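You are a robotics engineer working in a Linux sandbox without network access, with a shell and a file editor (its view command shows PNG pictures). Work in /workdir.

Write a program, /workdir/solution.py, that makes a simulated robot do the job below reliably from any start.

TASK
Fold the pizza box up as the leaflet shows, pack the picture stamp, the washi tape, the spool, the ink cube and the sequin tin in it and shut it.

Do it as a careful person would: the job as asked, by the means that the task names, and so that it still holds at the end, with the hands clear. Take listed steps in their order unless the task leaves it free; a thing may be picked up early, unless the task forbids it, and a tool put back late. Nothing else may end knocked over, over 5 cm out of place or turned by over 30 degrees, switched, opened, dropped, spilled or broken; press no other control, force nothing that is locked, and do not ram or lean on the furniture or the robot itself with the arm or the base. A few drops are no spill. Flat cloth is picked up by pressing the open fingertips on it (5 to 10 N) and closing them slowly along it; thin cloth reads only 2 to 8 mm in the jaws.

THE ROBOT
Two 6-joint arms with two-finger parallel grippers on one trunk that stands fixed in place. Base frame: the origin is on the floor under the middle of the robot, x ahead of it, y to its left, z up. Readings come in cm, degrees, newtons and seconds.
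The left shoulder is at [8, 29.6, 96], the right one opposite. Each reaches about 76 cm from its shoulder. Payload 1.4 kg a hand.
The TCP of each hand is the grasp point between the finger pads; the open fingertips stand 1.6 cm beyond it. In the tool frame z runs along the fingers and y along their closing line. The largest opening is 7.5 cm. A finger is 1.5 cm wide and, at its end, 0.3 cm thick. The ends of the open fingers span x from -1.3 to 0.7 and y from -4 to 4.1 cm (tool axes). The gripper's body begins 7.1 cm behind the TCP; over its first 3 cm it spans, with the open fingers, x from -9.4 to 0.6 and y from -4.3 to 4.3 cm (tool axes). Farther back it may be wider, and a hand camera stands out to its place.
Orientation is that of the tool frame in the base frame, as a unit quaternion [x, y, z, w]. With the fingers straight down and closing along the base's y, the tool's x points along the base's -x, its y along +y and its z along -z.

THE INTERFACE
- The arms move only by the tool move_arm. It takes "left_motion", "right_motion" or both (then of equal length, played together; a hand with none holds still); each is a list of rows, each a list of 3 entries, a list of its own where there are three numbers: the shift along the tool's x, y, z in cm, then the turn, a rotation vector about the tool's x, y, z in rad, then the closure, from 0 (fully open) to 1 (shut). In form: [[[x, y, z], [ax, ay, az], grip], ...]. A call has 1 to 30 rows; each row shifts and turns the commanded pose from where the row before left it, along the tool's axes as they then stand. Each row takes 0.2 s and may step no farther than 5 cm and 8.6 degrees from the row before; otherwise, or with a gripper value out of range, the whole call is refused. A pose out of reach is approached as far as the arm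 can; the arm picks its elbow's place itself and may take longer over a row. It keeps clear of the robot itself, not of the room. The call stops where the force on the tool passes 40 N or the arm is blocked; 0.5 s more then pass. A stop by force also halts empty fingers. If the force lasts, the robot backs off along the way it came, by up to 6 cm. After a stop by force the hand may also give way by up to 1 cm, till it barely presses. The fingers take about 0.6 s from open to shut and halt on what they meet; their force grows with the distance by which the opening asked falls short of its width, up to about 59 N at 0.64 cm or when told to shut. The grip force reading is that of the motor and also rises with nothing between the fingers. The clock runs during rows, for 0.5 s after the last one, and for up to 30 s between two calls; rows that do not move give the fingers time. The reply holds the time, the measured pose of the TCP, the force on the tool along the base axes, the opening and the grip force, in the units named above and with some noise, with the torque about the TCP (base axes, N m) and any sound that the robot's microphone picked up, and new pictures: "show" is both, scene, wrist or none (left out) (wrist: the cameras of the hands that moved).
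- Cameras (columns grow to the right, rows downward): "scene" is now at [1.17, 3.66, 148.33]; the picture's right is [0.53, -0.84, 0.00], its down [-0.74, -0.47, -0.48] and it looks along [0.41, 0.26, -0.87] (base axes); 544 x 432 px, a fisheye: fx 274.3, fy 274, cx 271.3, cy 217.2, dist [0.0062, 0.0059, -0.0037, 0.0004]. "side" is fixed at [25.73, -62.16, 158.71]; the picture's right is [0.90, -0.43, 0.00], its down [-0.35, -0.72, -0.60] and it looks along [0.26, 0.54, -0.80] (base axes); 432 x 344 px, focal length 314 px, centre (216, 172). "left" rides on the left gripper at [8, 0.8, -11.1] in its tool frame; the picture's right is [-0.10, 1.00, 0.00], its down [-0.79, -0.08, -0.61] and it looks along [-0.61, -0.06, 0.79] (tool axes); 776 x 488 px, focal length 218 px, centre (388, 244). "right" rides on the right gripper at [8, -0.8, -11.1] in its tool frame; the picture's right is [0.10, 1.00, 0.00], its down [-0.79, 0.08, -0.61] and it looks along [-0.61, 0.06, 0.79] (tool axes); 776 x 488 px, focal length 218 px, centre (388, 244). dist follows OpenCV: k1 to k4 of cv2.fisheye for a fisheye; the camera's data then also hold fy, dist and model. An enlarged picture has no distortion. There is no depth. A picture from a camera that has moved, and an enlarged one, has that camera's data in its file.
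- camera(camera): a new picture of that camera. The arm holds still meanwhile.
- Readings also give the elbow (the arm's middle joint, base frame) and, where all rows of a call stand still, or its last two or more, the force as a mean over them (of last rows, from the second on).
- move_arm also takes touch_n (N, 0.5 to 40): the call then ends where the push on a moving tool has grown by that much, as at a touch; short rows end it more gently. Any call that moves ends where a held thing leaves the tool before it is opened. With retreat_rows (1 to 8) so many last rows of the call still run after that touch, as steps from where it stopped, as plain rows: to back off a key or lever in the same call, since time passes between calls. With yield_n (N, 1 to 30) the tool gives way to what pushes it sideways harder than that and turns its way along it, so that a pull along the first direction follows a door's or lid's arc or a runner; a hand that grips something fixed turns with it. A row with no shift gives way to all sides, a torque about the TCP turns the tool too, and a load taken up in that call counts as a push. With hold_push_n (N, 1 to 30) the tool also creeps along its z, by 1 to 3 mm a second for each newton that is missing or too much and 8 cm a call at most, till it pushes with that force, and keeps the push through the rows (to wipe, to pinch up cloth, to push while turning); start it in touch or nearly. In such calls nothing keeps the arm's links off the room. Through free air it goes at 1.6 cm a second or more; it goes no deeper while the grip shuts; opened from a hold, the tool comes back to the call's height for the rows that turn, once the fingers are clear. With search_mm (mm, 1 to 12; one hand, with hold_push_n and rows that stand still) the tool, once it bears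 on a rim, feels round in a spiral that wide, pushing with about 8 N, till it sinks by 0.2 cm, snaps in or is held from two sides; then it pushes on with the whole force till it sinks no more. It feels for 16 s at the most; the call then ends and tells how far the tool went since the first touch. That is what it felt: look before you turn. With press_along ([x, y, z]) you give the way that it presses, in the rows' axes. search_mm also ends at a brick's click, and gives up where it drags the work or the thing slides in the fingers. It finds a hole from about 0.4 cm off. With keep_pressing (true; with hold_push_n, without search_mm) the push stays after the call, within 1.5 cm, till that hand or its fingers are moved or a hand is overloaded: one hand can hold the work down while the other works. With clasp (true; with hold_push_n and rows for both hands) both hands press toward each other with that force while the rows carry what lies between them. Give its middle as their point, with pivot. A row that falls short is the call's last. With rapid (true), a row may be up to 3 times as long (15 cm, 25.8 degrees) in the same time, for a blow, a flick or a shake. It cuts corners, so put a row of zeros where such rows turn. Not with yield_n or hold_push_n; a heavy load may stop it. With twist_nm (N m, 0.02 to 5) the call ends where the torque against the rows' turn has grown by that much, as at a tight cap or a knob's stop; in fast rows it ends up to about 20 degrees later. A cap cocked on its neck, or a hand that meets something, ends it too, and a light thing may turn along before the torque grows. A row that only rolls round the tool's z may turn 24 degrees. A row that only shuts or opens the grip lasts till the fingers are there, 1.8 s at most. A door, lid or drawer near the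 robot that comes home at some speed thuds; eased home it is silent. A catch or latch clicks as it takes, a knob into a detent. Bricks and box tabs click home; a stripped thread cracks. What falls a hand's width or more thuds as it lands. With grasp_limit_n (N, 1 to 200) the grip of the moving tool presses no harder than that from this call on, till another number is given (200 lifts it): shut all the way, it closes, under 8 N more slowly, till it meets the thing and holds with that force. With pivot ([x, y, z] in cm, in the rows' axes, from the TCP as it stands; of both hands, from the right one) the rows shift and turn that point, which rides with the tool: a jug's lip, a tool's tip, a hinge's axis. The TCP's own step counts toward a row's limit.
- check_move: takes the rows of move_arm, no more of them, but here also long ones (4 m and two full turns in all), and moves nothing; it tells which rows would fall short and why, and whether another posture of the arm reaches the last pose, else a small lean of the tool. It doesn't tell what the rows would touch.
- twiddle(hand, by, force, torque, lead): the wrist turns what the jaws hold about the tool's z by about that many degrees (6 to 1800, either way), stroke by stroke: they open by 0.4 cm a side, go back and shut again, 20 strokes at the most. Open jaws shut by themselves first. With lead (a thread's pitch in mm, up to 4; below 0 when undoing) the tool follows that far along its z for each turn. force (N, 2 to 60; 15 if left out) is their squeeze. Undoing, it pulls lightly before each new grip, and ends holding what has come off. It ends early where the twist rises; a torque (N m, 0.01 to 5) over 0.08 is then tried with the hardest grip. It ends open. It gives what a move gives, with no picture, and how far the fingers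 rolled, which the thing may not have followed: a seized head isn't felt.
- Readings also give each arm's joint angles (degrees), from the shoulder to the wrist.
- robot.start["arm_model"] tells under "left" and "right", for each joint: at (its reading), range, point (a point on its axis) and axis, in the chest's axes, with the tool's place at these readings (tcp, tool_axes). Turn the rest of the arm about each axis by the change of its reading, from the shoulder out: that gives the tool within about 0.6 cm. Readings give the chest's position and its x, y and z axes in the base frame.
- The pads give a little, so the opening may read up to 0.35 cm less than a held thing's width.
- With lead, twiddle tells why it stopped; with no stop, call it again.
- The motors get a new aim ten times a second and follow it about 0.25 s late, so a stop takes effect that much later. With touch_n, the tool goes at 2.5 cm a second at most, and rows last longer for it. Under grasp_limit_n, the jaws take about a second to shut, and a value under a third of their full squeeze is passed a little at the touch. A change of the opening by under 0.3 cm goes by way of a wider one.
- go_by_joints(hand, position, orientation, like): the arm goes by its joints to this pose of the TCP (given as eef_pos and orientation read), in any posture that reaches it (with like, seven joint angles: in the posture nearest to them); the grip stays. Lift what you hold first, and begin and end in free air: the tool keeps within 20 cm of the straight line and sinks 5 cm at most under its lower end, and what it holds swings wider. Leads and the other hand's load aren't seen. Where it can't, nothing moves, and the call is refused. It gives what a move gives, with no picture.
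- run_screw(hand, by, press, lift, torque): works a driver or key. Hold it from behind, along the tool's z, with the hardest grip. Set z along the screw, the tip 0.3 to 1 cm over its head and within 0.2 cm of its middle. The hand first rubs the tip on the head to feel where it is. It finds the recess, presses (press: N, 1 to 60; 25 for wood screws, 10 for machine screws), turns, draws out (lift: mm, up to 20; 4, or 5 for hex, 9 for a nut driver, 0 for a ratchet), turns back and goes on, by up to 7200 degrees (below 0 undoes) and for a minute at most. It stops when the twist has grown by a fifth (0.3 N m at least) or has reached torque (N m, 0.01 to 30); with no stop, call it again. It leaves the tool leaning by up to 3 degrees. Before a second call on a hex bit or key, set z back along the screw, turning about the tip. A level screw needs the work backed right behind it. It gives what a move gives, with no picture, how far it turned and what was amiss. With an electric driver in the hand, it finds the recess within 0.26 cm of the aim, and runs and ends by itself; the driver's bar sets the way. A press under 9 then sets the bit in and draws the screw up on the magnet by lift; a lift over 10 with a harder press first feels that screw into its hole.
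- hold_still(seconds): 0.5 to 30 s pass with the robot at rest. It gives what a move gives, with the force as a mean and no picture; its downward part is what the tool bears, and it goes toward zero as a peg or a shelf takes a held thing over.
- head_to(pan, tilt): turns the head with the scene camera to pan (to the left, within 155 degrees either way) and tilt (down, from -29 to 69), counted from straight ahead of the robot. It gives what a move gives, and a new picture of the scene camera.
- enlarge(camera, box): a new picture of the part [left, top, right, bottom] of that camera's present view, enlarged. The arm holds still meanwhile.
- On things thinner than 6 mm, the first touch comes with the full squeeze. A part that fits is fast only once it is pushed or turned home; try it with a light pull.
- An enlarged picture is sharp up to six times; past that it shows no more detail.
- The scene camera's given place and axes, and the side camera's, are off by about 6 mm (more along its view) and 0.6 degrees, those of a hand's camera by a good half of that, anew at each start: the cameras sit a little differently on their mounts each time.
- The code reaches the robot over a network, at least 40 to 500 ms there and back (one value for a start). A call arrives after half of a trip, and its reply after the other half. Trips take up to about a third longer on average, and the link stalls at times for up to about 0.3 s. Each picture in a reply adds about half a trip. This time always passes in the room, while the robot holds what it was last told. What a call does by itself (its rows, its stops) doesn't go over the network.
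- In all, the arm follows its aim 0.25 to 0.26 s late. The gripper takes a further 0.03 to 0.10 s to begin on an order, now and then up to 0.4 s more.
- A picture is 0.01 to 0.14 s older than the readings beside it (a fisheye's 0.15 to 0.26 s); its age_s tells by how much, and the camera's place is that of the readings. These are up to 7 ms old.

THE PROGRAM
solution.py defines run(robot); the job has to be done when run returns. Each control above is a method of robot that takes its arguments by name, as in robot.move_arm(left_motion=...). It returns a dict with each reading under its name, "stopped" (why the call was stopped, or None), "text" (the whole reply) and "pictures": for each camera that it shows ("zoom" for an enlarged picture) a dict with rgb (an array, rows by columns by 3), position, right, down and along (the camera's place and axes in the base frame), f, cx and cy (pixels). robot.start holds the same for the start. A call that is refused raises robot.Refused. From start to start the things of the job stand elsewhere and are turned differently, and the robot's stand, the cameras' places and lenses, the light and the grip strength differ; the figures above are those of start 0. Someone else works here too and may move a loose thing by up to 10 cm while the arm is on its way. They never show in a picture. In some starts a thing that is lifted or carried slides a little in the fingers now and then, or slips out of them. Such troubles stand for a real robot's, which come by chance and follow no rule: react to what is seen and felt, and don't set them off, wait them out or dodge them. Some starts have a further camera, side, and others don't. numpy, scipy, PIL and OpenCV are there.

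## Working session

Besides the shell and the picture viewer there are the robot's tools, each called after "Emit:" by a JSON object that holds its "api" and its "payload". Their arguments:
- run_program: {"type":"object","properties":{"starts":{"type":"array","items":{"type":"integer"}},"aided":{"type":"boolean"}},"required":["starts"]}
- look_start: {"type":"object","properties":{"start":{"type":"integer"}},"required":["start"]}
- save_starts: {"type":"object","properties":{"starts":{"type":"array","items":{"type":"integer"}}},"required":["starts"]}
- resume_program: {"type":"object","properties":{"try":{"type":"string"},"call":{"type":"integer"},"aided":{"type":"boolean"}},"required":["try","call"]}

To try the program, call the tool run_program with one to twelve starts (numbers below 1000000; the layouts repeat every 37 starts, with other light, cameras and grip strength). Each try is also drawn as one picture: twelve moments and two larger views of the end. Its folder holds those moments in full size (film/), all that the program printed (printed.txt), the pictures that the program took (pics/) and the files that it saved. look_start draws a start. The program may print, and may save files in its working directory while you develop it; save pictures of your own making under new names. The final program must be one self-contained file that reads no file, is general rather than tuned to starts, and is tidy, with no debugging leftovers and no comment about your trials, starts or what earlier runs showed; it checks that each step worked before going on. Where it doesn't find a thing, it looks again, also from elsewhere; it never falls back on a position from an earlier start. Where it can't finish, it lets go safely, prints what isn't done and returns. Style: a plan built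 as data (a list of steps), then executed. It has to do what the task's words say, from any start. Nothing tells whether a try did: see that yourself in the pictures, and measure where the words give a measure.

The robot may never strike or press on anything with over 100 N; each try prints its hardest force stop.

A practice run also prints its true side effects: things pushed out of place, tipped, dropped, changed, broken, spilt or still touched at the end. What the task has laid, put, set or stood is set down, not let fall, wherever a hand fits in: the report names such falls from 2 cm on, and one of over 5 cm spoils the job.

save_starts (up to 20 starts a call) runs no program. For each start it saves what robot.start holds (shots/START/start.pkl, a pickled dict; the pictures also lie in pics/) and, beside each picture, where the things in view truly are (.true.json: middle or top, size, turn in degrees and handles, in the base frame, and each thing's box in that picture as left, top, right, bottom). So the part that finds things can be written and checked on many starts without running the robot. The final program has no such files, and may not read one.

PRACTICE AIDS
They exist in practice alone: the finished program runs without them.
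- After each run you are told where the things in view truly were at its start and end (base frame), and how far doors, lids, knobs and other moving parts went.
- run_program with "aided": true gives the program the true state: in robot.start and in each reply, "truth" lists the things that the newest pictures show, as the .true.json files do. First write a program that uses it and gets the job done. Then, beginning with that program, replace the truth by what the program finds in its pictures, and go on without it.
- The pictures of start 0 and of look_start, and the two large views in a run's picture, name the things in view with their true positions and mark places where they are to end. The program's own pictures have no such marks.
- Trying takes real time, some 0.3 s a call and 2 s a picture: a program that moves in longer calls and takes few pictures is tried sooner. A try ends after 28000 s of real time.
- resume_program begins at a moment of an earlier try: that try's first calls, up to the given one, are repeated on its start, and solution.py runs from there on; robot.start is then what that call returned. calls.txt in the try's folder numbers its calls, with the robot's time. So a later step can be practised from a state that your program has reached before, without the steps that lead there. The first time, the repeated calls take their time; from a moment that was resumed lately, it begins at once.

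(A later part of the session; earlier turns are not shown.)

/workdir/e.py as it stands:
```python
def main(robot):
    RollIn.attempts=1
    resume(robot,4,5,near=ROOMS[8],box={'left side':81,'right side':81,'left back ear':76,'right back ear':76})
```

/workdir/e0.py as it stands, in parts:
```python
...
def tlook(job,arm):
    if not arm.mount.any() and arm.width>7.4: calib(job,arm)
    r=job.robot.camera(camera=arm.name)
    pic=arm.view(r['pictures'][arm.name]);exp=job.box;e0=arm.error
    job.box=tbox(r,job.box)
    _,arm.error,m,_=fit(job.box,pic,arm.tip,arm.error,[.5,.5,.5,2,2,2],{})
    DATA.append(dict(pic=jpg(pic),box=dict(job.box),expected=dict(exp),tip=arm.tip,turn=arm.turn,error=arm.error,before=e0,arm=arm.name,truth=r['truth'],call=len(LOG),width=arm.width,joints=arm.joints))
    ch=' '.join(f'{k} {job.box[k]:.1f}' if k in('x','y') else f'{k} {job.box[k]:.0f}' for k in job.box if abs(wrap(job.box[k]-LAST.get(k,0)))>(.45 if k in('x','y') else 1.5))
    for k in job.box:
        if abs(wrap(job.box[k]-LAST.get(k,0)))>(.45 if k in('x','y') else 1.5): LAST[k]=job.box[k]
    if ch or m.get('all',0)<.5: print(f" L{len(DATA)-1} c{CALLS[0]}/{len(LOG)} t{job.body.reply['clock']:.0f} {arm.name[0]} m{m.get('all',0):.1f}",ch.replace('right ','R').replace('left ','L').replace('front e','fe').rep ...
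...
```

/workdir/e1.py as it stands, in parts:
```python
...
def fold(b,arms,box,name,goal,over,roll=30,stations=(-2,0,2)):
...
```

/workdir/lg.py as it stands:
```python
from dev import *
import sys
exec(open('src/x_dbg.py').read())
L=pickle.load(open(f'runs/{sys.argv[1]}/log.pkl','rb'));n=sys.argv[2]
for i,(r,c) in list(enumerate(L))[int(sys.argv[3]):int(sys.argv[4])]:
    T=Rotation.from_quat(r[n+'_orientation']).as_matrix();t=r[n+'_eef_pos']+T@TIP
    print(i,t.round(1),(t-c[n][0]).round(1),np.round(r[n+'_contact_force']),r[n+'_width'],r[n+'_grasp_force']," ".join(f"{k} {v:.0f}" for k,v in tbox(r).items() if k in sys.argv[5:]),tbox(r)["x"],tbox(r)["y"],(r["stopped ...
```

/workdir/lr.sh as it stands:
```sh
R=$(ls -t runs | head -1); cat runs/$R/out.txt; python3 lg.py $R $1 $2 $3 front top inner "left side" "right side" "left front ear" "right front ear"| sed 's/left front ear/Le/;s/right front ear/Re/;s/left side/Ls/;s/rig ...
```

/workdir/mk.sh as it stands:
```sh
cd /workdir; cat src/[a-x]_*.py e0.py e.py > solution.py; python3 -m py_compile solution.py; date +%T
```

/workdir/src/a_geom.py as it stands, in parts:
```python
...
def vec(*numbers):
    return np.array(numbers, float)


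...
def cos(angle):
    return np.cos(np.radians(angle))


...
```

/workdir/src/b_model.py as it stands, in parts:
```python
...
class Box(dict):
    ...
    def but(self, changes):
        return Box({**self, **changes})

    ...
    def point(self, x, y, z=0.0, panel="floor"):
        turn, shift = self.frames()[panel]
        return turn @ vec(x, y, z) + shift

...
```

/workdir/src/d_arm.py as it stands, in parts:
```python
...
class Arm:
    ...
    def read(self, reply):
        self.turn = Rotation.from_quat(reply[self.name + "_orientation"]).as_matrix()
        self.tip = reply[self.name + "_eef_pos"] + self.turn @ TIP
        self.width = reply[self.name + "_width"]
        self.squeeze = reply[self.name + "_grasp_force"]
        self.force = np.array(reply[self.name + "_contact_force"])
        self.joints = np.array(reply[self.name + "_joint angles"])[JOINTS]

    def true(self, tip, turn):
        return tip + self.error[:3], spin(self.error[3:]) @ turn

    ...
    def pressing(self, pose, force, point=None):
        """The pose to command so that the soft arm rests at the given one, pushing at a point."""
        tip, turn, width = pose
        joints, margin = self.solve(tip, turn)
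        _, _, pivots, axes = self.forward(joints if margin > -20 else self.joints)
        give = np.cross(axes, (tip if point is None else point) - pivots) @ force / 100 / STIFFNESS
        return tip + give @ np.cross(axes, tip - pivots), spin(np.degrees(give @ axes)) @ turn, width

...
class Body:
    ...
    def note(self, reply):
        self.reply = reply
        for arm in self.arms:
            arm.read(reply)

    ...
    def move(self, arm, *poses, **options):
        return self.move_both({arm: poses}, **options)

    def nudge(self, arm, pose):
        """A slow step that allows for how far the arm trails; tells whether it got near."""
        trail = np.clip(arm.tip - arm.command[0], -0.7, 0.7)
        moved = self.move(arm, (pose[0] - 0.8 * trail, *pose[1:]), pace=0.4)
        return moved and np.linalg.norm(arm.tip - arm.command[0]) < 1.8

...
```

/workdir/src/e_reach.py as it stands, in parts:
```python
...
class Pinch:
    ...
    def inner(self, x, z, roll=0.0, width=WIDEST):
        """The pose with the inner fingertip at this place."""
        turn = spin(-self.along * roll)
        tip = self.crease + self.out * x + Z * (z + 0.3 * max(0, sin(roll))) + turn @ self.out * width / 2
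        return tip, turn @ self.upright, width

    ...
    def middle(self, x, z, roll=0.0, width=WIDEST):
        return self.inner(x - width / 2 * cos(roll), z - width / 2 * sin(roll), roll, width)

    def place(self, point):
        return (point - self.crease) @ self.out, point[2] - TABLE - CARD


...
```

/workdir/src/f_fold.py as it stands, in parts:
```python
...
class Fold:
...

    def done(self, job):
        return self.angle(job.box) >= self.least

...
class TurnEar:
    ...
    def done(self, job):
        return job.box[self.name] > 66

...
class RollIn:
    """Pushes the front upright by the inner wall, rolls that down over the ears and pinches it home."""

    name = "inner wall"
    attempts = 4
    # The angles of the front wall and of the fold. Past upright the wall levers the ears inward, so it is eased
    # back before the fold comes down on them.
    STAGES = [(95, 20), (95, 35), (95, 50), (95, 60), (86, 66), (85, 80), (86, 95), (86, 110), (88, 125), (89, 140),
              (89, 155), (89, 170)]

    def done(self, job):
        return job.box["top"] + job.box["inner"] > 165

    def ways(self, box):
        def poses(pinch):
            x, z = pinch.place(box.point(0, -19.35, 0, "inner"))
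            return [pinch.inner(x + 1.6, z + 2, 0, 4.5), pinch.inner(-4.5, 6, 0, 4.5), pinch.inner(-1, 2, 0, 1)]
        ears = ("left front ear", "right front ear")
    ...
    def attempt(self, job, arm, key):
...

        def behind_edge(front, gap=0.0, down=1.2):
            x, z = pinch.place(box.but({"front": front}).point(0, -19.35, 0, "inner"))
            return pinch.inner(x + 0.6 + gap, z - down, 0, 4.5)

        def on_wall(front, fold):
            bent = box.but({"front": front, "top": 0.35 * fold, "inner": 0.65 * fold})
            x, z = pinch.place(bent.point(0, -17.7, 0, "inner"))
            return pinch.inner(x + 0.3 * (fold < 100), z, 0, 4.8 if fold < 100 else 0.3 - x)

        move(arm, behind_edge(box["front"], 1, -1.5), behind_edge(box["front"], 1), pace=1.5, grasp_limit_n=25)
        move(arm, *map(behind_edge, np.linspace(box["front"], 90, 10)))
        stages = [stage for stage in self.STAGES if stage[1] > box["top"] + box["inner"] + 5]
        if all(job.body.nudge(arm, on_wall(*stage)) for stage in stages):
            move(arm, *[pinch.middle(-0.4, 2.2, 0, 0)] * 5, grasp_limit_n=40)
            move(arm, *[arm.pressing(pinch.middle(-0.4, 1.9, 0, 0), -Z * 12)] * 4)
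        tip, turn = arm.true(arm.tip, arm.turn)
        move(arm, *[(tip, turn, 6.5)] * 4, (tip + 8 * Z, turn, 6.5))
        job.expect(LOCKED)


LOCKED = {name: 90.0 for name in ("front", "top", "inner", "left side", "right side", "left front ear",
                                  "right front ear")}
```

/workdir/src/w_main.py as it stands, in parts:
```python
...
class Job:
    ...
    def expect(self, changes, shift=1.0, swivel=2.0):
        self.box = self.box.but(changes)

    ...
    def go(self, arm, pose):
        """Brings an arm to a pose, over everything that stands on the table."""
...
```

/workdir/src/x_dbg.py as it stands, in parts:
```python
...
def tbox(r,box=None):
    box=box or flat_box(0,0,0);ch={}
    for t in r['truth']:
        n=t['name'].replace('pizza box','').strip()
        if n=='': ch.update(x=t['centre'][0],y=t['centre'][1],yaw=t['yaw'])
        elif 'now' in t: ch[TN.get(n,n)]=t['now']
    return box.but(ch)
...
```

View /workdir/pics/m.png

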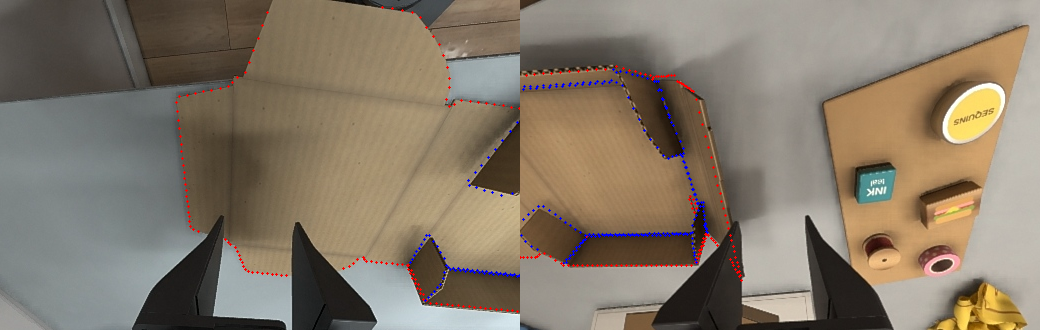

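```bash
cd /workdir; python3 - <<'EOF'
s=open('src/f_fold.py').read()
s=s.replace("return [pinch.inner(x + 1.6, z + 2, 0, 4.5), pinch.inner(-4.5, 6, 0, 4.5), pinch.inner(-1, 2, 0, 1)]","""return [pinch.middle(0, 13.5), pinch.inner(x + 1.6, z + 2, 0, 4.5), pinch.inner(-4.5, 6, 0, 4.5),
                    pinch.inner(-1, 2, 0, 1)]""")
s=s.replace("def behind_edge(front, gap=0.0, down=1.2):","def behind_edge(front, gap=0.0, down=1.8):")
s=s.replace("pinch.inner(x + 0.6 + gap, z - down, 0, 4.5)","pinch.inner(x + 0.8 + gap, z - down, 0, 4.5)")
open('src/f_fold.py','w').write(s)
s=open('e0.py').read()
s=s.replace("arm.error,[.5,.5,.5,2,2,2],{})","arm.error,[.2,.2,.2,.8,.8,.8] if arm.error.any() else [.5,.5,.5,2,2,2],{})")
open('e0.py','w').write(s)
EOF
sh mk.sh
```

```text
15:55:18
```

Emit:
{"api": "resume_program", "payload": {"try": "040_start8", "call": 173, "aided": true}}

```text
start 8: the program ran to its end; ended at 418 s after 20 calls; force stops 0; side effects: swap box lid is still touched; picture: runs/043_start8/film.png
truly, at the start (base frame, cm): pizza box middle [39.3, -10.4, 74.1], turned 179.0 degrees; picture stamp middle [46.9, 28.5, 75.9], turned -79.0 degrees; pizza box inside top [39.3, -10.6, 74.3], turned 179.0 degrees; washi tape middle [56.1, 29.5, 75.7], turned -85.0 degrees; spool middle [52.2, 21.7, 76.3], turned -85.0 degrees; ink cube middle [42.6, 20.6, 75.8], turned -94.0 degrees; sequin tin middle [37.8, 27.6, 75.9], turned -85.0 degrees; pizza box right side middle [28.6, -10.2, 74.1], turned to -0.0 degrees (shut 90.0, open 0.0); pizza box right front ear middle [28.9, 1.1, 74.1], turned to -0.0 degrees (shut 90.0, open 0.0); pizza box front wall middle [39.6, 0.8, 74.1], turned to -0.0 degrees (shut 90.0, open 0.0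); pizza box wall top middle [39.6, 3.7, 74.1], turned to -0.0 degrees (shut 90.0, open 0.0); pizza box right back ear middle [28.4, -21.4, 74.1], turned to 0.0 degrees (shut 90.0, open 0.0); pizza box inner wall middle [39.7, 6.6, 74.1], turned to -0.0 degrees (shut 90.0, open 0.0); pizza box back wall middle [39.1, -21.6, 74.1], turned to -0.0 degrees (shut 90.0, open 0.0); pizza box left side middle [50.0, -10.6, 74.1], turned to -0.0 degrees (shut 90.0, open 0.0); pizza box left front ear middle [50.3, 0.6, 74.1], turned to -0.0 degrees (shut 90.0, open 0.0)
truly, at the end (base frame, cm): pizza box middle [36.3, -7.0, 74.2], turned 170.0 degrees; picture stamp middle [46.9, 28.5, 75.9], turned -79.0 degrees; pizza box inside top [36.3, -7.2, 74.3], turned 170.0 degrees; washi tape middle [56.1, 29.5, 75.7], turned -85.0 degrees; spool middle [52.2, 21.7, 76.3], turned -85.0 degrees; ink cube middle [42.6, 20.6, 75.8], turned -94.0 degrees; sequin tin middle [37.8, 27.6, 75.9], turned -85.0 degrees; pizza box lid middle [32.4, -28.6, 74.1], turned to 0.0 degrees (shut 90.0, open 0.0); pizza box lid flap middle [30.6, -38.7, 74.1], turned to 0.1 degrees (shut 90.0, open 0.0); pizza box inner wall middle [38.4, 4.5, 81.4], turned to 26.1 degrees (shut 90.0, open 0.0); pizza box left lid wing middle [41.9, -30.7, 74.1], turned to 0.1 degrees (shut 90.0, open 0.0); pizza box right lid wing middle [22.8, -27.2, 74.1], turned to 0.1 degrees (shut 90.0, open 0.0); pizza box wall top middle [38.5, 4.6, 78.6], turned to 15.1 degrees (shut 90.0, open 0.0); pizza box front wall middle [38.2, 3.0, 76.2], turned to 53.4 degrees (shut 90.0, open 0.0); pizza box right front ear middle [32.3, 2.7, 77.2], turned to 80.0 degrees (shut 90.0, open 0.0); pizza box left front ear middle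 [43.6, 0.6, 77.2], turned to 79.9 degrees (shut 90.0, open 0.0)
truly, parts that move: pizza box right side turns from 90 (shut) to 0 (open) degrees: -0 at the start, -0 to -0 on the way, -0 at the end; pizza box right front ear turns from 90 (shut) to 0 (open) degrees: -0 at the start, -0 to 113.9 on the way, 80 at the end; pizza box front wall turns from 90 (shut) to 0 (open) degrees: -0 at the start, -0 to 95.3 on the way, 53.4 at the end; pizza box wall top turns from 90 (shut) to 0 (open) degrees: -0 at the start, -0 to 34 on the way, 15.1 at the end; pizza box right back ear turns from 90 (shut) to 0 (open) degrees: 0 at the start, 0 to 0 on the way, 0 at the end; pizza box inner wall turns from 90 (shut) to 0 (open) degrees: -0 at the start, -0 to 56.6 on the way, 26.1 at the end; pizza box back wall turns from 90 (shut) to 0 (open) degrees: -0 at the start, -0 to -0 on the way, -0 at the end; pizza box left side turns from 90 (shut) to 0 (open) degrees: -0 at the start, -0 to -0 on the way, -0 at the end
```

```bash
cd /workdir && sh lr.sh left 4 28
```

```text
 L0 c3/1 t391 r m0.7 x 36.3 y -7.0 yaw 170 front 48 inner 11 Rside 81 Rfear 79 Rbear 76 Lside 81 Lfear 76 Lbear 76
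 L2 c20/16 t418 l m0.7 front 53 top 15 inner 26 Rside 90 Lside 90 Lfear 80
TROUBLE the inner wall did not come right in 1 attempts
4 [38.4 4.5 83.4] [-0. 0.2 0.3] [-6. 6. -0.] 4.52 0.2 front 83 top 5 inner 14 Rs 0 Re 88 Ls 0 Le 87 36.3 -7.0 
5 [38.2 3.3 83.1] [-0.1 0.4 0.3] [ 3. -0. 2.] 4.8 0.0 front 91 top 6 inner 16 Rs 0 Re 92 Ls 0 Le 92 36.3 -7.0 
6 [38. 2.4 82.8] [-0.1 0.5 0.5] [-3. 6. 2.] 4.79 0.1 front 94 top 10 inner 20 Rs 0 Re 105 Ls 0 Le 103 36.3 -7.0 
7 [37.9 1.9 82.2] [-0.2 0.7 0.6] [-1. 4. 3.] 4.79 0.1 front 95 top 15 inner 25 Rs 0 Re 111 Ls 0 Le 108 36.3 -7.0 
8 [37.8 1.4 81.6] [-0.3 0.7 0.6] [-6. 8. 4.] 4.79 0.0 front 95 top 27 inner 26 Rs 0 Re 114 Ls 0 Le 109 36.3 -7.0 
9 [38. 1.7 81.6] [-0.3 0. 0.4] [ 7. -6. 4.] 4.8 0.0 front 94 top 29 inner 25 Rs 0 Re 107 Ls 0 Le 106 36.3 -7.0 
10 [38. 1.7 81.2] [-0.3 -0.2 0.6] [ 3. -3. 5.] 4.8 0.1 front 94 top 32 inner 26 Rs 0 Re 107 Ls 0 Le 107 36.3 -7.0 
11 [37.9 1.5 80.6] [-0.3 -0.3 1. ] [-2. 2. 12.] 4.8 0.2 front 94 top 34 inner 34 Rs 0 Re 109 Ls 0 Le 109 36.3 -7.0 
12 [37.6 0.6 80. ] [-0.5 -0.4 1.4] [-1. 4. 16.] 3.47 0.1 front 94 top 34 inner 44 Rs 0 Re 110 Ls 0 Le 110 36.3 -7.0 
13 [37.5 0.7 79.6] [-0.8 -0.5 1.9] [ 2. 2. 25.] 3.32 0.0 front 94 top 29 inner 57 Rs 0 Re 110 Ls 0 Le 110 36.3 -7.0 
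14 [37.4 0.8 87.4] [-0.1 0.1 -0.2] [-1. 1. -2.] 6.55 0.1 front 53 top 15 inner 26 Rs 0 Re 80 Ls 0 Le 80 36.3 -7.0 
15 [38. 2.1 88. ] [-0.1 -0. 0.1] [-2. 1. -0.] 7.51 0.1 front 53 top 15 inner 26 Rs 0 Re 80 Ls 0 Le 80 36.3 -7.0 
```

```bash
cd /workdir && python3 - <<'EOF'
s=open('src/f_fold.py').read()
s=s.replace("(95, 60), (86, 66), (85, 80), (86, 95), (86, 110), (88, 125)","(95, 62), (79, 76), (79, 88), (81, 100), (84, 112), (87, 125)")
s=s.replace('bent.point(0, -17.7, 0, "inner")','bent.point(0, -17.8 if front > 90 else -17.2, 0, "inner")')
s=s.replace("4.8 if fold < 100 else 0.3 - x","4.2 if fold < 105 else 0.3 + 5 * cos(front) - x")
open('src/f_fold.py','w').write(s)
s=open('src/d_arm.py').read()
s=s.replace('''        trail = np.clip(arm.tip - arm.command[0], -0.7, 0.7)
''','''        trail = Z * np.clip(arm.tip - arm.command[0], -0.6, 0.6)
''')
open('src/d_arm.py','w').write(s)
EOF
sh mk.sh
```

```text
15:56:39
```

Emit:
{"api": "resume_program", "payload": {"try": "040_start8", "call": 173, "aided": true}}

```text
start 8: the program ran to its end; ended at 418 s after 21 calls; force stops 0; side effects: swap box lid is still touched; picture: runs/044_start8/film.png
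truly, at the start (base frame, cm): pizza box middle [39.3, -10.4, 74.1], turned 179.0 degrees; picture stamp middle [46.9, 28.5, 75.9], turned -79.0 degrees; pizza box inside top [39.3, -10.6, 74.3], turned 179.0 degrees; washi tape middle [56.1, 29.5, 75.7], turned -85.0 degrees; spool middle [52.2, 21.7, 76.3], turned -85.0 degrees; ink cube middle [42.6, 20.6, 75.8], turned -94.0 degrees; sequin tin middle [37.8, 27.6, 75.9], turned -85.0 degrees; pizza box right side middle [28.6, -10.2, 74.1], turned to -0.0 degrees (shut 90.0, open 0.0); pizza box right front ear middle [28.9, 1.1, 74.1], turned to -0.0 degrees (shut 90.0, open 0.0); pizza box front wall middle [39.6, 0.8, 74.1], turned to -0.0 degrees (shut 90.0, open 0.0); pizza box wall top middle [39.6, 3.7, 74.1], turned to -0.0 degrees (shut 90.0, open 0.0); pizza box right back ear middle [28.4, -21.4, 74.1], turned to 0.0 degrees (shut 90.0, open 0.0); pizza box inner wall middle [39.7, 6.6, 74.1], turned to -0.0 degrees (shut 90.0, open 0.0); pizza box back wall middle [39.1, -21.6, 74.1], turned to -0.0 degrees (shut 90.0, open 0.0); pizza box left side middle [50.0, -10.6, 74.1], turned to -0.0 degrees (shut 90.0, open 0.0); pizza box left front ear middle [50.3, 0.6, 74.1], turned to -0.0 degrees (shut 90.0, open 0.0)
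truly, at the end (base frame, cm): pizza box middle [36.3, -7.0, 74.2], turned 170.0 degrees; picture stamp middle [46.9, 28.5, 75.9], turned -79.0 degrees; pizza box inside top [36.3, -7.2, 74.3], turned 170.0 degrees; washi tape middle [56.1, 29.5, 75.7], turned -85.0 degrees; spool middle [52.2, 21.7, 76.3], turned -85.0 degrees; ink cube middle [42.6, 20.6, 75.8], turned -94.0 degrees; sequin tin middle [37.8, 27.6, 75.9], turned -85.0 degrees; pizza box lid middle [32.4, -28.6, 74.1], turned to 0.3 degrees (shut 90.0, open 0.0); pizza box lid flap middle [30.6, -38.7, 74.1], turned to 0.1 degrees (shut 90.0, open 0.0); pizza box inner wall middle [38.6, 5.2, 81.5], turned to 11.1 degrees (shut 90.0, open 0.0); pizza box left lid wing middle [41.9, -30.6, 74.1], turned to 0.1 degrees (shut 90.0, open 0.0); pizza box right lid wing middle [22.8, -27.2, 74.1], turned to 0.1 degrees (shut 90.0, open 0.0); pizza box wall top middle [38.4, 4.5, 78.7], turned to 9.0 degrees (shut 90.0, open 0.0); pizza box right front ear middle [31.6, 2.8, 77.6], turned to 80.4 degrees (shut 90.0, open 0.0); pizza box front wall middle [38.2, 2.9, 76.3], turned to 56.2 degrees (shut 90.0, open 0.0); pizza box left front ear middle [44.3, 0.6, 77.6], turned to 78.1 degrees (shut 90.0, open 0.0)
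truly, parts that move: pizza box right side turns from 90 (shut) to 0 (open) degrees: -0 at the start, -0 to -0 on the way, -0 at the end; pizza box right front ear turns from 90 (shut) to 0 (open) degrees: -0 at the start, -0 to 133.6 on the way, 80.4 at the end; pizza box front wall turns from 90 (shut) to 0 (open) degrees: -0 at the start, -0 to 99.1 on the way, 56.2 at the end; pizza box wall top turns from 90 (shut) to 0 (open) degrees: -0 at the start, -0 to 22.4 on the way, 9 at the end; pizza box right back ear turns from 90 (shut) to 0 (open) degrees: 0 at the start, 0 to 0 on the way, 0 at the end; pizza box inner wall turns from 90 (shut) to 0 (open) degrees: -0 at the start, -0 to 25.3 on the way, 11.1 at the end; pizza box back wall turns from 90 (shut) to 0 (open) degrees: -0 at the start, -0 to -0 on the way, -0 at the end; pizza box left side turns from 90 (shut) to 0 (open) degrees: -0 at the start, -0 to -0 on the way, -0 at the end
```

```bash
cd /workdir && sh lr.sh left 7 28
```

```text
 L0 c3/1 t391 r m0.8 x 36.3 y -7.0 yaw 170 front 48 inner 11 Rside 81 Rfear 79 Rbear 76 Lside 81 Lfear 76 Lbear 76
 L3 c21/16 t418 l m0.6 front 56 top 9 Rside 90 Rfear 81 Lside 90 Lfear 78
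TROUBLE the inner wall did not come right in 1 attempts
7 [36.9 2.6 82.8] [-0.1 0.6 0.4] [-2. 4. 3.] 4.19 0.1 front 92 top 10 inner 20 Rs 0 Re 97 Ls 0 Le 96 36.3 -7.0 
8 [36.7 1.9 82.2] [-0.2 0.6 0.5] [-1. 4. 4.] 4.2 0.0 front 95 top 14 inner 24 Rs 0 Re 110 Ls 0 Le 107 36.3 -7.0 
9 [36.6 1.7 81.7] [-0.3 0.8 0.7] [-4. 5. 5.] 4.2 0.1 front 95 top 22 inner 25 Rs 0 Re 114 Ls 0 Le 110 36.3 -7.0 
10 [36.8 3.6 81. ] [-0.4 0.5 0.3] [-4. 5. 2.] 4.23 0.1 front 93 top 15 inner 15 Rs 0 Re 101 Ls 0 Le 100 36.3 -7.0 
11 [36.8 3.5 81. ] [-0.3 0.7 0.5] [-3. 6. 4.] 4.25 0.2 front 94 top 15 inner 15 Rs 0 Re 103 Ls 0 Le 101 36.3 -7.0 
12 [36.8 3.2 80.5] [-0.3 1. 0.9] [-2. 7. 9.] 4.18 0.0 front 96 top 21 inner 15 Rs 0 Re 119 Ls 0 Le 114 36.3 -7.0 
13 [36.6 2.9 80. ] [-0.3 1.5 1.2] [-1. 7. 12.] 3.3 0.1 front 99 top 14 inner 12 Rs 0 Re 134 Ls 0 Le 125 36.3 -7.0 
14 [36.6 3.3 88.1] [-0. 0.3 0.1] [-8. 8. -1.] 6.49 0.1 front 82 top 10 inner 12 Rs 0 Re 86 Ls 0 Le 86 36.3 -7.3 
15 [36.9 2.4 88. ] [-0.2 0.1 0.1] [ 2. -2. 1.] 7.47 0.0 front 57 top 9 inner 11 Rs 0 Re 81 Ls 0 Le 79 36.3 -7.0 
```

```bash
cd /workdir && python3 - <<'EOF'
s=open('src/f_fold.py').read()
s=s.replace("(95, 62), (79, 76), (79, 88), (81, 100), (84, 112), (87, 125)","(98, 62), (100, 72), (82, 86), (84, 97), (85, 112), (87, 125)")
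s=s.replace('-17.8 if front > 90 else -17.2','-17.8 if front > 90 else -17.4')
open('src/f_fold.py','w').write(s)
EOF
sh mk.sh
```

```text
15:57:57
```

Emit:
{"api": "resume_program", "payload": {"try": "040_start8", "call": 173, "aided": true}}

```text
start 8: the program ran to its end; ended at 419 s after 20 calls; force stops 0; side effects: swap box lid is still touched; picture: runs/045_start8/film.png
truly, at the start (base frame, cm): pizza box middle [39.3, -10.4, 74.1], turned 179.0 degrees; picture stamp middle [46.9, 28.5, 75.9], turned -79.0 degrees; pizza box inside top [39.3, -10.6, 74.3], turned 179.0 degrees; washi tape middle [56.1, 29.5, 75.7], turned -85.0 degrees; spool middle [52.2, 21.7, 76.3], turned -85.0 degrees; ink cube middle [42.6, 20.6, 75.8], turned -94.0 degrees; sequin tin middle [37.8, 27.6, 75.9], turned -85.0 degrees; pizza box right side middle [28.6, -10.2, 74.1], turned to -0.0 degrees (shut 90.0, open 0.0); pizza box right front ear middle [28.9, 1.1, 74.1], turned to -0.0 degrees (shut 90.0, open 0.0); pizza box front wall middle [39.6, 0.8, 74.1], turned to -0.0 degrees (shut 90.0, open 0.0); pizza box wall top middle [39.6, 3.7, 74.1], turned to -0.0 degrees (shut 90.0, open 0.0); pizza box right back ear middle [28.4, -21.4, 74.1], turned to 0.0 degrees (shut 90.0, open 0.0); pizza box inner wall middle [39.7, 6.6, 74.1], turned to -0.0 degrees (shut 90.0, open 0.0); pizza box back wall middle [39.1, -21.6, 74.1], turned to -0.0 degrees (shut 90.0, open 0.0); pizza box left side middle [50.0, -10.6, 74.1], turned to -0.0 degrees (shut 90.0, open 0.0); pizza box left front ear middle [50.3, 0.6, 74.1], turned to -0.0 degrees (shut 90.0, open 0.0)
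truly, at the end (base frame, cm): pizza box middle [36.3, -7.0, 74.2], turned 170.0 degrees; picture stamp middle [46.9, 28.5, 75.9], turned -79.0 degrees; pizza box inside top [36.3, -7.2, 74.3], turned 170.0 degrees; washi tape middle [56.1, 29.5, 75.7], turned -85.0 degrees; spool middle [52.2, 21.7, 76.3], turned -85.0 degrees; ink cube middle [42.6, 20.6, 75.8], turned -94.0 degrees; sequin tin middle [37.8, 27.6, 75.9], turned -85.0 degrees; pizza box lid middle [32.4, -28.6, 74.1], turned to 0.0 degrees (shut 90.0, open 0.0); pizza box lid flap middle [30.6, -38.7, 74.1], turned to 0.1 degrees (shut 90.0, open 0.0); pizza box inner wall middle [38.5, 4.6, 81.5], turned to 14.3 degrees (shut 90.0, open 0.0); pizza box left lid wing middle [41.9, -30.7, 74.1], turned to 0.1 degrees (shut 90.0, open 0.0); pizza box right lid wing middle [22.8, -27.2, 74.1], turned to 0.1 degrees (shut 90.0, open 0.0); pizza box wall top middle [38.4, 4.5, 78.6], turned to 22.6 degrees (shut 90.0, open 0.0); pizza box front wall middle [38.2, 3.0, 76.2], turned to 53.8 degrees (shut 90.0, open 0.0); pizza box right front ear middle [32.2, 2.7, 77.2], turned to 79.9 degrees (shut 90.0, open 0.0); pizza box left front ear middle [43.6, 0.6, 77.2], turned to 79.9 degrees (shut 90.0, open 0.0)
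truly, parts that move: pizza box right side turns from 90 (shut) to 0 (open) degrees: -0 at the start, -0 to -0 on the way, -0 at the end; pizza box right front ear turns from 90 (shut) to 0 (open) degrees: -0 at the start, -0 to 119.9 on the way, 79.9 at the end; pizza box front wall turns from 90 (shut) to 0 (open) degrees: -0 at the start, -0 to 96.3 on the way, 53.8 at the end; pizza box wall top turns from 90 (shut) to 0 (open) degrees: -0 at the start, -0 to 45.8 on the way, 22.6 at the end; pizza box right back ear turns from 90 (shut) to 0 (open) degrees: 0 at the start, 0 to 0 on the way, 0 at the end; pizza box inner wall turns from 90 (shut) to 0 (open) degrees: -0 at the start, -0 to 32.7 on the way, 14.3 at the end; pizza box back wall turns from 90 (shut) to 0 (open) degrees: -0 at the start, -0 to -0 on the way, -0 at the end; pizza box left side turns from 90 (shut) to 0 (open) degrees: -0 at the start, -0 to -0 on the way, -0 at the end
```

```bash
cd /workdir && sh lr.sh left 7 28
```

```text
 L0 c3/1 t391 r m0.8 x 36.3 y -7.0 yaw 170 front 48 inner 11 Rside 81 Rfear 79 Rbear 76 Lside 81 Lfear 76 Lbear 76
 L2 c20/16 t419 l m0.7 front 54 top 23 inner 14 Rside 90 Lside 90 Lfear 80
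TROUBLE the inner wall did not come right in 1 attempts
7 [37.8 2. 82.1] [-0.1 0.8 0.5] [-2. 5. 3.] 4.17 0.1 front 95 top 13 inner 23 Rs 0 Re 110 Ls 0 Le 107 36.3 -7.0 
8 [37.6 1.2 81.4] [-0.1 0.8 0.6] [-2. 7. 4.] 4.17 0.0 front 96 top 29 inner 25 Rs 0 Re 116 Ls 0 Le 111 36.3 -7.0 
9 [37.5 0.9 80.9] [-0.1 0.9 0.9] [-2. 6. 7.] 4.17 0.1 front 96 top 36 inner 27 Rs 0 Re 120 Ls 0 Le 115 36.3 -7.0 
10 [37.9 1.9 80.8] [-0.1 -0.3 0.6] [ 6. -6. 4.] 4.2 0.1 front 94 top 37 inner 25 Rs 0 Re 109 Ls 0 Le 110 36.3 -7.0 
11 [37.7 1.6 80.5] [-0.3 -0.2 1. ] [-4. 5. 9.] 4.21 0.2 front 95 top 37 inner 26 Rs 0 Re 110 Ls 0 Le 111 36.3 -7.0 
12 [37.6 1.1 80.1] [-0.3 0. 1.4] [-0. 5. 16.] 3.66 0.1 front 95 top 43 inner 30 Rs 0 Re 114 Ls 0 Le 114 36.3 -7.0 
13 [37.5 1. 79.8] [-0.4 -0.1 1.8] [ 3. 1. 25.] 3.23 0.0 front 94 top 46 inner 33 Rs 0 Re 115 Ls 0 Le 116 36.3 -7.0 
14 [37.3 1.2 87.8] [-0.1 0.3 0. ] [-0. 0. -2.] 6.46 0.1 front 54 top 23 inner 14 Rs 0 Re 80 Ls 0 Le 80 36.3 -7.0 
15 [37.8 2.2 87.9] [-0.3 0.1 0. ] [ 4. -3. 1.] 7.47 0.1 front 54 top 23 inner 14 Rs 0 Re 80 Ls 0 Le 80 36.3 -7.0 
```

```bash
cd /workdir && python3 - <<'EOF'
s=open('src/f_fold.py').read()
a=s.index('    # The angles of the front wall and of the fold.');b=s.index('    def done(self, job):\n        return job.box["top"]')
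s=s[:a]+'''    # The angles of the front wall and of the fold. Fresh creases are so stiff that the wall is pushed past upright,
    # which levers the ears into the fold's way; so they are broken first, and rolled in a second go.
    BREAKING = [(95, 35), (95, 50), (98, 62), (100, 72), (98, 85)]
    ROLLING = [(85, 85), (86, 100), (87, 112), (88, 125), (89, 140), (89, 155), (89, 170)]

'''+s[b:]
a=s.index('        def on_wall(front, fold):');b=s.index('LOCKED = ')
s=s[:a]+'''        def on_wall(front, fold):
            bent = box.but({"front": front, "top": 0.4 * fold, "inner": 0.6 * fold})
            x, z = pinch.place(bent.point(0, -17.8, 0, "inner"))
            return pinch.inner(x + 0.3 * (fold < 100), z, 0, 4.8 if fold < 105 else 0.3 + 5 * cos(front) - x)

        now = vec(box["front"], box["top"] + box["inner"])
        move(arm, behind_edge(now[0], 1, -1.5), behind_edge(now[0], 1), pace=1.5, grasp_limit_n=25)
        if now[1] < 26:
            move(arm, *map(behind_edge, np.linspace(now[0], 95, 10)))
            all(job.body.nudge(arm, on_wall(*stage)) for stage in self.BREAKING)
            job.body.wait(8)
            expected = {"front": 55, "top": 18, "inner": 22}
        else:
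            move(arm, *(on_wall(*stage) for stage in np.linspace(now, self.ROLLING[0], 8)[1:-1]), pace=0.6)
            if all(job.body.nudge(arm, on_wall(*stage)) for stage in self.ROLLING):
                move(arm, *[pinch.middle(-0.4, 2.2, 0, 0)] * 5, grasp_limit_n=40)
                move(arm, *[arm.pressing(pinch.middle(-0.4, 1.9, 0, 0), -Z * 12)] * 4)
            expected = LOCKED
        tip, turn = arm.true(arm.tip, arm.turn)
        move(arm, *[(tip, turn, 6.5)] * 4, (tip + 8 * Z, turn, 6.5))
        job.expect(expected)


'''+s[b:]
open('src/f_fold.py','w').write(s)
s=open('src/d_arm.py').read()
s=s.replace('''    def nudge(self''','''    def wait(self, seconds):
        self.note(self.robot.hold_still(seconds=seconds))

    def nudge(self''')
open('src/d_arm.py','w').write(s)
EOF
sed -i 's/RollIn.attempts=1/RollIn.attempts=2/' e.py; sh mk.sh
```

```text
15:59:32
```

Emit:
{"api": "resume_program", "payload": {"try": "040_start8", "call": 173, "aided": true}}

```text
start 8: the program ran to its end; ended at 440 s after 29 calls; force stops 0; side effects: swap box lid is still touched; picture: runs/046_start8/film.png
truly, at the start (base frame, cm): pizza box middle [39.3, -10.4, 74.1], turned 179.0 degrees; picture stamp middle [46.9, 28.5, 75.9], turned -79.0 degrees; pizza box inside top [39.3, -10.6, 74.3], turned 179.0 degrees; washi tape middle [56.1, 29.5, 75.7], turned -85.0 degrees; spool middle [52.2, 21.7, 76.3], turned -85.0 degrees; ink cube middle [42.6, 20.6, 75.8], turned -94.0 degrees; sequin tin middle [37.8, 27.6, 75.9], turned -85.0 degrees; pizza box right side middle [28.6, -10.2, 74.1], turned to -0.0 degrees (shut 90.0, open 0.0); pizza box right front ear middle [28.9, 1.1, 74.1], turned to -0.0 degrees (shut 90.0, open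 0.0); pizza box front wall middle [39.6, 0.8, 74.1], turned to -0.0 degrees (shut 90.0, open 0.0); pizza box wall top middle [39.6, 3.7, 74.1], turned to -0.0 degrees (shut 90.0, open 0.0); pizza box right back ear middle [28.4, -21.4, 74.1], turned to 0.0 degrees (shut 90.0, open 0.0); pizza box inner wall middle [39.7, 6.6, 74.1], turned to -0.0 degrees (shut 90.0, open 0.0); pizza box back wall middle [39.1, -21.6, 74.1], turned to -0.0 degrees (shut 90.0, open 0.0); pizza box left side middle [50.0, -10.6, 74.1], turned to -0.0 degrees (shut 90.0, open 0.0); pizza box left front ear middle [50.3, 0.6, 74.1], turned to -0.0 degrees (shut 90.0, open 0.0)
truly, at the end (base frame, cm): pizza box middle [36.3, -7.0, 74.2], turned 170.0 degrees; picture stamp middle [46.9, 28.5, 75.9], turned -79.0 degrees; pizza box inside top [36.3, -7.2, 74.3], turned 170.0 degrees; washi tape middle [56.1, 29.5, 75.7], turned -85.0 degrees; spool middle [52.2, 21.7, 76.3], turned -85.0 degrees; ink cube middle [42.6, 20.6, 75.8], turned -94.0 degrees; sequin tin middle [37.8, 27.6, 75.9], turned -85.0 degrees; pizza box lid middle [32.4, -28.6, 74.1], turned to 0.0 degrees (shut 90.0, open 0.0); pizza box lid flap middle [30.6, -38.7, 74.1], turned to 0.1 degrees (shut 90.0, open 0.0); pizza box inner wall middle [38.2, 3.4, 81.1], turned to 44.8 degrees (shut 90.0, open 0.0); pizza box left lid wing middle [41.9, -30.7, 74.2], turned to 0.2 degrees (shut 90.0, open 0.0); pizza box right lid wing middle [22.8, -27.2, 74.1], turned to 0.1 degrees (shut 90.0, open 0.0); pizza box right front ear middle [32.3, 2.6, 77.1], turned to 81.2 degrees (shut 90.0, open 0.0); pizza box front wall middle [38.2, 3.0, 76.2], turned to 54.1 degrees (shut 90.0, open 0.0); pizza box left front ear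 middle [43.5, 0.6, 77.1], turned to 81.0 degrees (shut 90.0, open 0.0); pizza box back wall middle [34.3, -18.1, 74.1], turned to -0.0 degrees (shut 90.0, open 0.0)
truly, parts that move: pizza box right side turns from 90 (shut) to 0 (open) degrees: -0 at the start, -0 to -0 on the way, -0 at the end; pizza box right front ear turns from 90 (shut) to 0 (open) degrees: -0 at the start, -0 to 116.4 on the way, 81.2 at the end; pizza box front wall turns from 90 (shut) to 0 (open) degrees: -0 at the start, -0 to 95.6 on the way, 54.1 at the end; pizza box wall top turns from 90 (shut) to 0 (open) degrees: -0 at the start, -0 to 40.2 on the way, 20.5 at the end; pizza box right back ear turns from 90 (shut) to 0 (open) degrees: 0 at the start, 0 to 0 on the way, 0 at the end; pizza box inner wall turns from 90 (shut) to 0 (open) degrees: -0 at the start, -0 to 92.2 on the way, 44.8 at the end; pizza box back wall turns from 90 (shut) to 0 (open) degrees: -0 at the start, -0 to -0 on the way, -0 at the end; pizza box left side turns from 90 (shut) to 0 (open) degrees: -0 at the start, -0 to -0 on the way, -0 at the end
```

```bash
cd /workdir && sh lr.sh left 8 38
```

```text
 L0 c3/1 t391 r m0.8 x 36.3 y -7.0 yaw 170 front 48 inner 11 Rside 81 Rfear 79 Rbear 76 Lside 81 Lfear 76 Lbear 76
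 L3 c19/14 t423 l m0.8 front 54 top 20 inner 19 Lfear 79
 L4 c29/23 t440 l m0.8 inner 45 Rside 90 Rfear 81 Lside 90 Lfear 81
TROUBLE the inner wall did not come right in 2 attempts
8 [36.5 1.4 81.3] [-0.2 0.6 0.6] [-1. 5. 5.] 4.81 0.1 front 95 top 33 inner 26 Rs 0 Re 112 Ls 0 Le 109 36.3 -7.0 
9 [36.5 1.2 80.9] [-0.2 0.8 0.9] [ 6. -2. 10.] 4.78 0.1 front 96 top 35 inner 31 Rs 0 Re 113 Ls 0 Le 112 36.3 -7.0 
10 [36.4 1.2 80.6] [-0.3 0.7 1.3] [ 5. 1. 16.] 4.79 0.0 front 96 top 34 inner 36 Rs 0 Re 114 Ls 0 Le 113 36.3 -7.0 
11 [36.5 1.1 80.3] [-0.2 0.6 1. ] [ 1. 4. 11.] 4.81 0.0 front 95 top 40 inner 36 Rs 0 Re 116 Ls 0 Le 116 36.3 -7.0 
12 [36.6 1.5 88.4] [0.1 0.4 0.1] [ 1. -0. -3.] 6.5 0.1 front 54 top 20 inner 19 Rs 0 Re 79 Ls 0 Le 79 36.3 -7.0 
13 [37. 2.5 88.2] [-0. 0.2 0.2] [ 4. -3. 0.] 7.51 0.0 front 54 top 20 inner 19 Rs 0 Re 79 Ls 0 Le 79 36.3 -7.0 
14 [38.4 9.4 82.6] [ 0. -0. 0.4] [ 0. -1. 2.] 4.49 0.1 front 54 top 20 inner 19 Rs 0 Re 79 Ls 0 Le 79 36.3 -7.0 
15 [37. 2.8 81.7] [-0.1 0.2 0.4] [-2. 4. 3.] 4.77 0.0 front 89 top 26 inner 23 Rs 0 Re 93 Ls 0 Le 94 36.3 -7.0 
16 [36.9 2.2 81.1] [-0.1 0.2 0.7] [-2. 4. 8.] 4.77 0.1 front 92 top 25 inner 37 Rs 0 Re 96 Ls 0 Le 98 36.3 -7.0 
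17 [36.8 1.9 80.3] [-0.1 0.5 1. ] [-0. 3. 13.] 4.76 0.0 front 92 top 21 inner 61 Rs 0 Re 95 Ls 0 Le 97 36.3 -7.0 
18 [36.8 1.6 79.8] [-0.1 0.6 1.3] [ 6. 0. 17.] 4.33 0.1 front 92 top 25 inner 66 Rs 0 Re 96 Ls 0 Le 98 36.3 -7.0 
19 [36.7 1.4 79.4] [-0.2 0.3 1.7] [ 2. 4. 22.] 3.63 0.1 front 91 top 26 inner 72 Rs 0 Re 95 Ls 0 Le 98 36.3 -7.0 
20 [36.6 1.3 78.8] [-0.3 0. 1.9] [ 2. 2. 24.] 3.16 0.0 front 91 top 22 inner 92 Rs 0 Re 92 Ls 0 Le 94 36.3 -7.0 
21 [36.6 1.3 86.9] [-0.1 -0. 0.2] [-5. 5. -2.] 6.46 0.0 front 54 top 20 inner 45 Rs 0 Re 81 Ls 0 Le 81 36.3 -7.0 
22 [37. 2.5 88. ] [-0.1 0.1 0.1] [ 3. -4. 0.] 7.48 0.1 front 54 top 20 inner 45 Rs 0 Re 81 Ls 0 Le 81 36.3 -7.0 
```

```bash
cd /workdir; python3 - <<'EOF'
s=open('src/f_fold.py').read()
a=s.index('    # The angles of the front wall and of the fold.');b=s.index('    def done(self, job):\n        return job.box["top"]')
s=s[:a]+'\n'+s[b:]
a=s.index('        def behind_edge(front');b=s.index('LOCKED = ')
s=s[:a]+'''        def on_wall(front, fold, radius, gap=0.0):
            bent = box.but({"front": front, "top": 0.35 * fold, "inner": 0.65 * fold})
            return pinch.place(bent.point(0, -14.44 - radius, -gap, "inner"))

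        def pushing(front, fold, radius=3.7, gap=0.0):
            x, z = on_wall(front, fold, radius, gap)
            return pinch.inner(x + 0.3, z, -20, 5.2)

        def clasping(fold):
            x, z = on_wall(86, fold, 2.5)
            roll = np.interp(fold, (110, 160), (-20, 0))
            return pinch.inner(x, z, roll, (0.45 - x) / cos(roll))

        front, fold = box["front"], box["top"] + box["inner"]
        lean = np.interp(fold, (10, 40, 65), (98, 89, 85))
        move(arm, pushing(front, fold, 7, 1), pushing(front, fold, gap=1), pace=1.5, grasp_limit_n=25)
        move(arm, *(pushing(*stage) for stage in np.linspace((front, fold), (lean, fold + 10), 6)), pace=0.8)
        stages = [pushing(lean, f) for f in np.arange(fold + 22, 173 - lean, 12)] + [pushing(lean, 175 - lean, 3.4)]
        if all(job.body.nudge(arm, stage) for stage in stages + [clasping(f) for f in range(98, 180, 13)]):
            move(arm, *[pinch.middle(-0.4, 2.4, 0, 0)] * 5, grasp_limit_n=40)
            move(arm, *[arm.pressing(pinch.middle(-0.4, 2.0, 0, 0), -Z * 12)] * 4)
        job.body.wait(5)
        tip, turn = arm.true(arm.tip, arm.turn)
        move(arm, *[(tip, turn, 6.5)] * 4, (tip + 8 * Z, turn, 6.5))
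        job.expect(LOCKED)


'''+s[b:]
s=s.replace("pinch.inner(x + 1.6, z + 2, 0, 4.5), pinch.inner(-4.5, 6, 0, 4.5),","pinch.inner(x + 1.6, z + 2, -20, 5), pinch.inner(-4.5, 6, -20, 5),")
open('src/f_fold.py','w').write(s)
s=open('e0.py').read()
s=s.replace("    job.box=tbox(r,job.box)\n","    job.box=tbox(r,job.box)\n    if job.box['front']<80 and job.box['left side']==90: job.box=job.box.but({'left side':80,'right side':80})\n")
open('e0.py','w').write(s)
EOF
sed -i 's/RollIn.attempts=2/RollIn.attempts=3/' e.py; sh mk.sh
```

```text
16:02:14
```

Emit:
{"api": "resume_program", "payload": {"try": "040_start8", "call": 173, "aided": true}}

```text
start 8: the program ran to its end; ended at 472 s after 48 calls; force stops 0; side effects: swap box lid is still touched; picture: runs/047_start8/film.png
truly, at the start (base frame, cm): pizza box middle [39.3, -10.4, 74.1], turned 179.0 degrees; picture stamp middle [46.9, 28.5, 75.9], turned -79.0 degrees; pizza box inside top [39.3, -10.6, 74.3], turned 179.0 degrees; washi tape middle [56.1, 29.5, 75.7], turned -85.0 degrees; spool middle [52.2, 21.7, 76.3], turned -85.0 degrees; ink cube middle [42.6, 20.6, 75.8], turned -94.0 degrees; sequin tin middle [37.8, 27.6, 75.9], turned -85.0 degrees; pizza box right side middle [28.6, -10.2, 74.1], turned to -0.0 degrees (shut 90.0, open 0.0); pizza box right front ear middle [28.9, 1.1, 74.1], turned to -0.0 degrees (shut 90.0, open 0.0); pizza box front wall middle [39.6, 0.8, 74.1], turned to -0.0 degrees (shut 90.0, open 0.0); pizza box wall top middle [39.6, 3.7, 74.1], turned to -0.0 degrees (shut 90.0, open 0.0); pizza box right back ear middle [28.4, -21.4, 74.1], turned to 0.0 degrees (shut 90.0, open 0.0); pizza box inner wall middle [39.7, 6.6, 74.1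], turned to -0.0 degrees (shut 90.0, open 0.0); pizza box back wall middle [39.1, -21.6, 74.1], turned to -0.0 degrees (shut 90.0, open 0.0); pizza box left side middle [50.0, -10.6, 74.1], turned to -0.0 degrees (shut 90.0, open 0.0); pizza box left front ear middle [50.3, 0.6, 74.1], turned to -0.0 degrees (shut 90.0, open 0.0)
truly, at the end (base frame, cm): pizza box middle [36.3, -7.0, 74.2], turned 170.0 degrees; picture stamp middle [46.9, 28.5, 75.9], turned -79.0 degrees; pizza box inside top [36.3, -7.2, 74.3], turned 170.0 degrees; washi tape middle [56.1, 29.5, 75.7], turned -85.0 degrees; spool middle [52.2, 21.7, 76.3], turned -85.0 degrees; ink cube middle [42.6, 20.6, 75.8], turned -94.0 degrees; sequin tin middle [37.8, 27.6, 75.9], turned -85.0 degrees; pizza box lid middle [32.4, -28.6, 74.1], turned to 0.0 degrees (shut 90.0, open 0.0); pizza box lid flap middle [30.5, -38.7, 74.1], turned to 0.1 degrees (shut 90.0, open 0.0); pizza box inner wall middle [38.3, 3.6, 81.1], turned to 50.1 degrees (shut 90.0, open 0.0); pizza box left lid wing middle [41.9, -30.7, 74.2], turned to 0.2 degrees (shut 90.0, open 0.0); pizza box right lid wing middle [22.8, -27.2, 74.1], turned to 0.1 degrees (shut 90.0, open 0.0); pizza box right front ear middle [32.3, 2.6, 77.1], turned to 81.0 degrees (shut 90.0, open 0.0); pizza box front wall middle [38.2, 3.0, 76.2], turned to 53.4 degrees (shut 90.0, open 0.0); pizza box left front ear middle [43.5, 0.6, 77.1], turned to 80.8 degrees (shut 90.0, open 0.0); pizza box back wall middle [34.3, -18.1, 74.1], turned to -0.1 degrees (shut 90.0, open 0.0)
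truly, parts that move: pizza box right side turns from 90 (shut) to 0 (open) degrees: -0 at the start, -0 to -0 on the way, -0 at the end; pizza box right front ear turns from 90 (shut) to 0 (open) degrees: -0 at the start, -0 to 108.5 on the way, 81 at the end; pizza box front wall turns from 90 (shut) to 0 (open) degrees: -0 at the start, -0 to 94.5 on the way, 53.4 at the end; pizza box wall top turns from 90 (shut) to 0 (open) degrees: -0 at the start, -0 to 30.7 on the way, 13.8 at the end; pizza box right back ear turns from 90 (shut) to 0 (open) degrees: 0 at the start, 0 to 0 on the way, 0 at the end; pizza box inner wall turns from 90 (shut) to 0 (open) degrees: -0 at the start, -0 to 87.7 on the way, 50.1 at the end; pizza box back wall turns from 90 (shut) to 0 (open) degrees: -0 at the start, -0.1 to -0 on the way, -0.1 at the end; pizza box left side turns from 90 (shut) to 0 (open) degrees: -0 at the start, -0 to -0 on the way, -0 at the end
```

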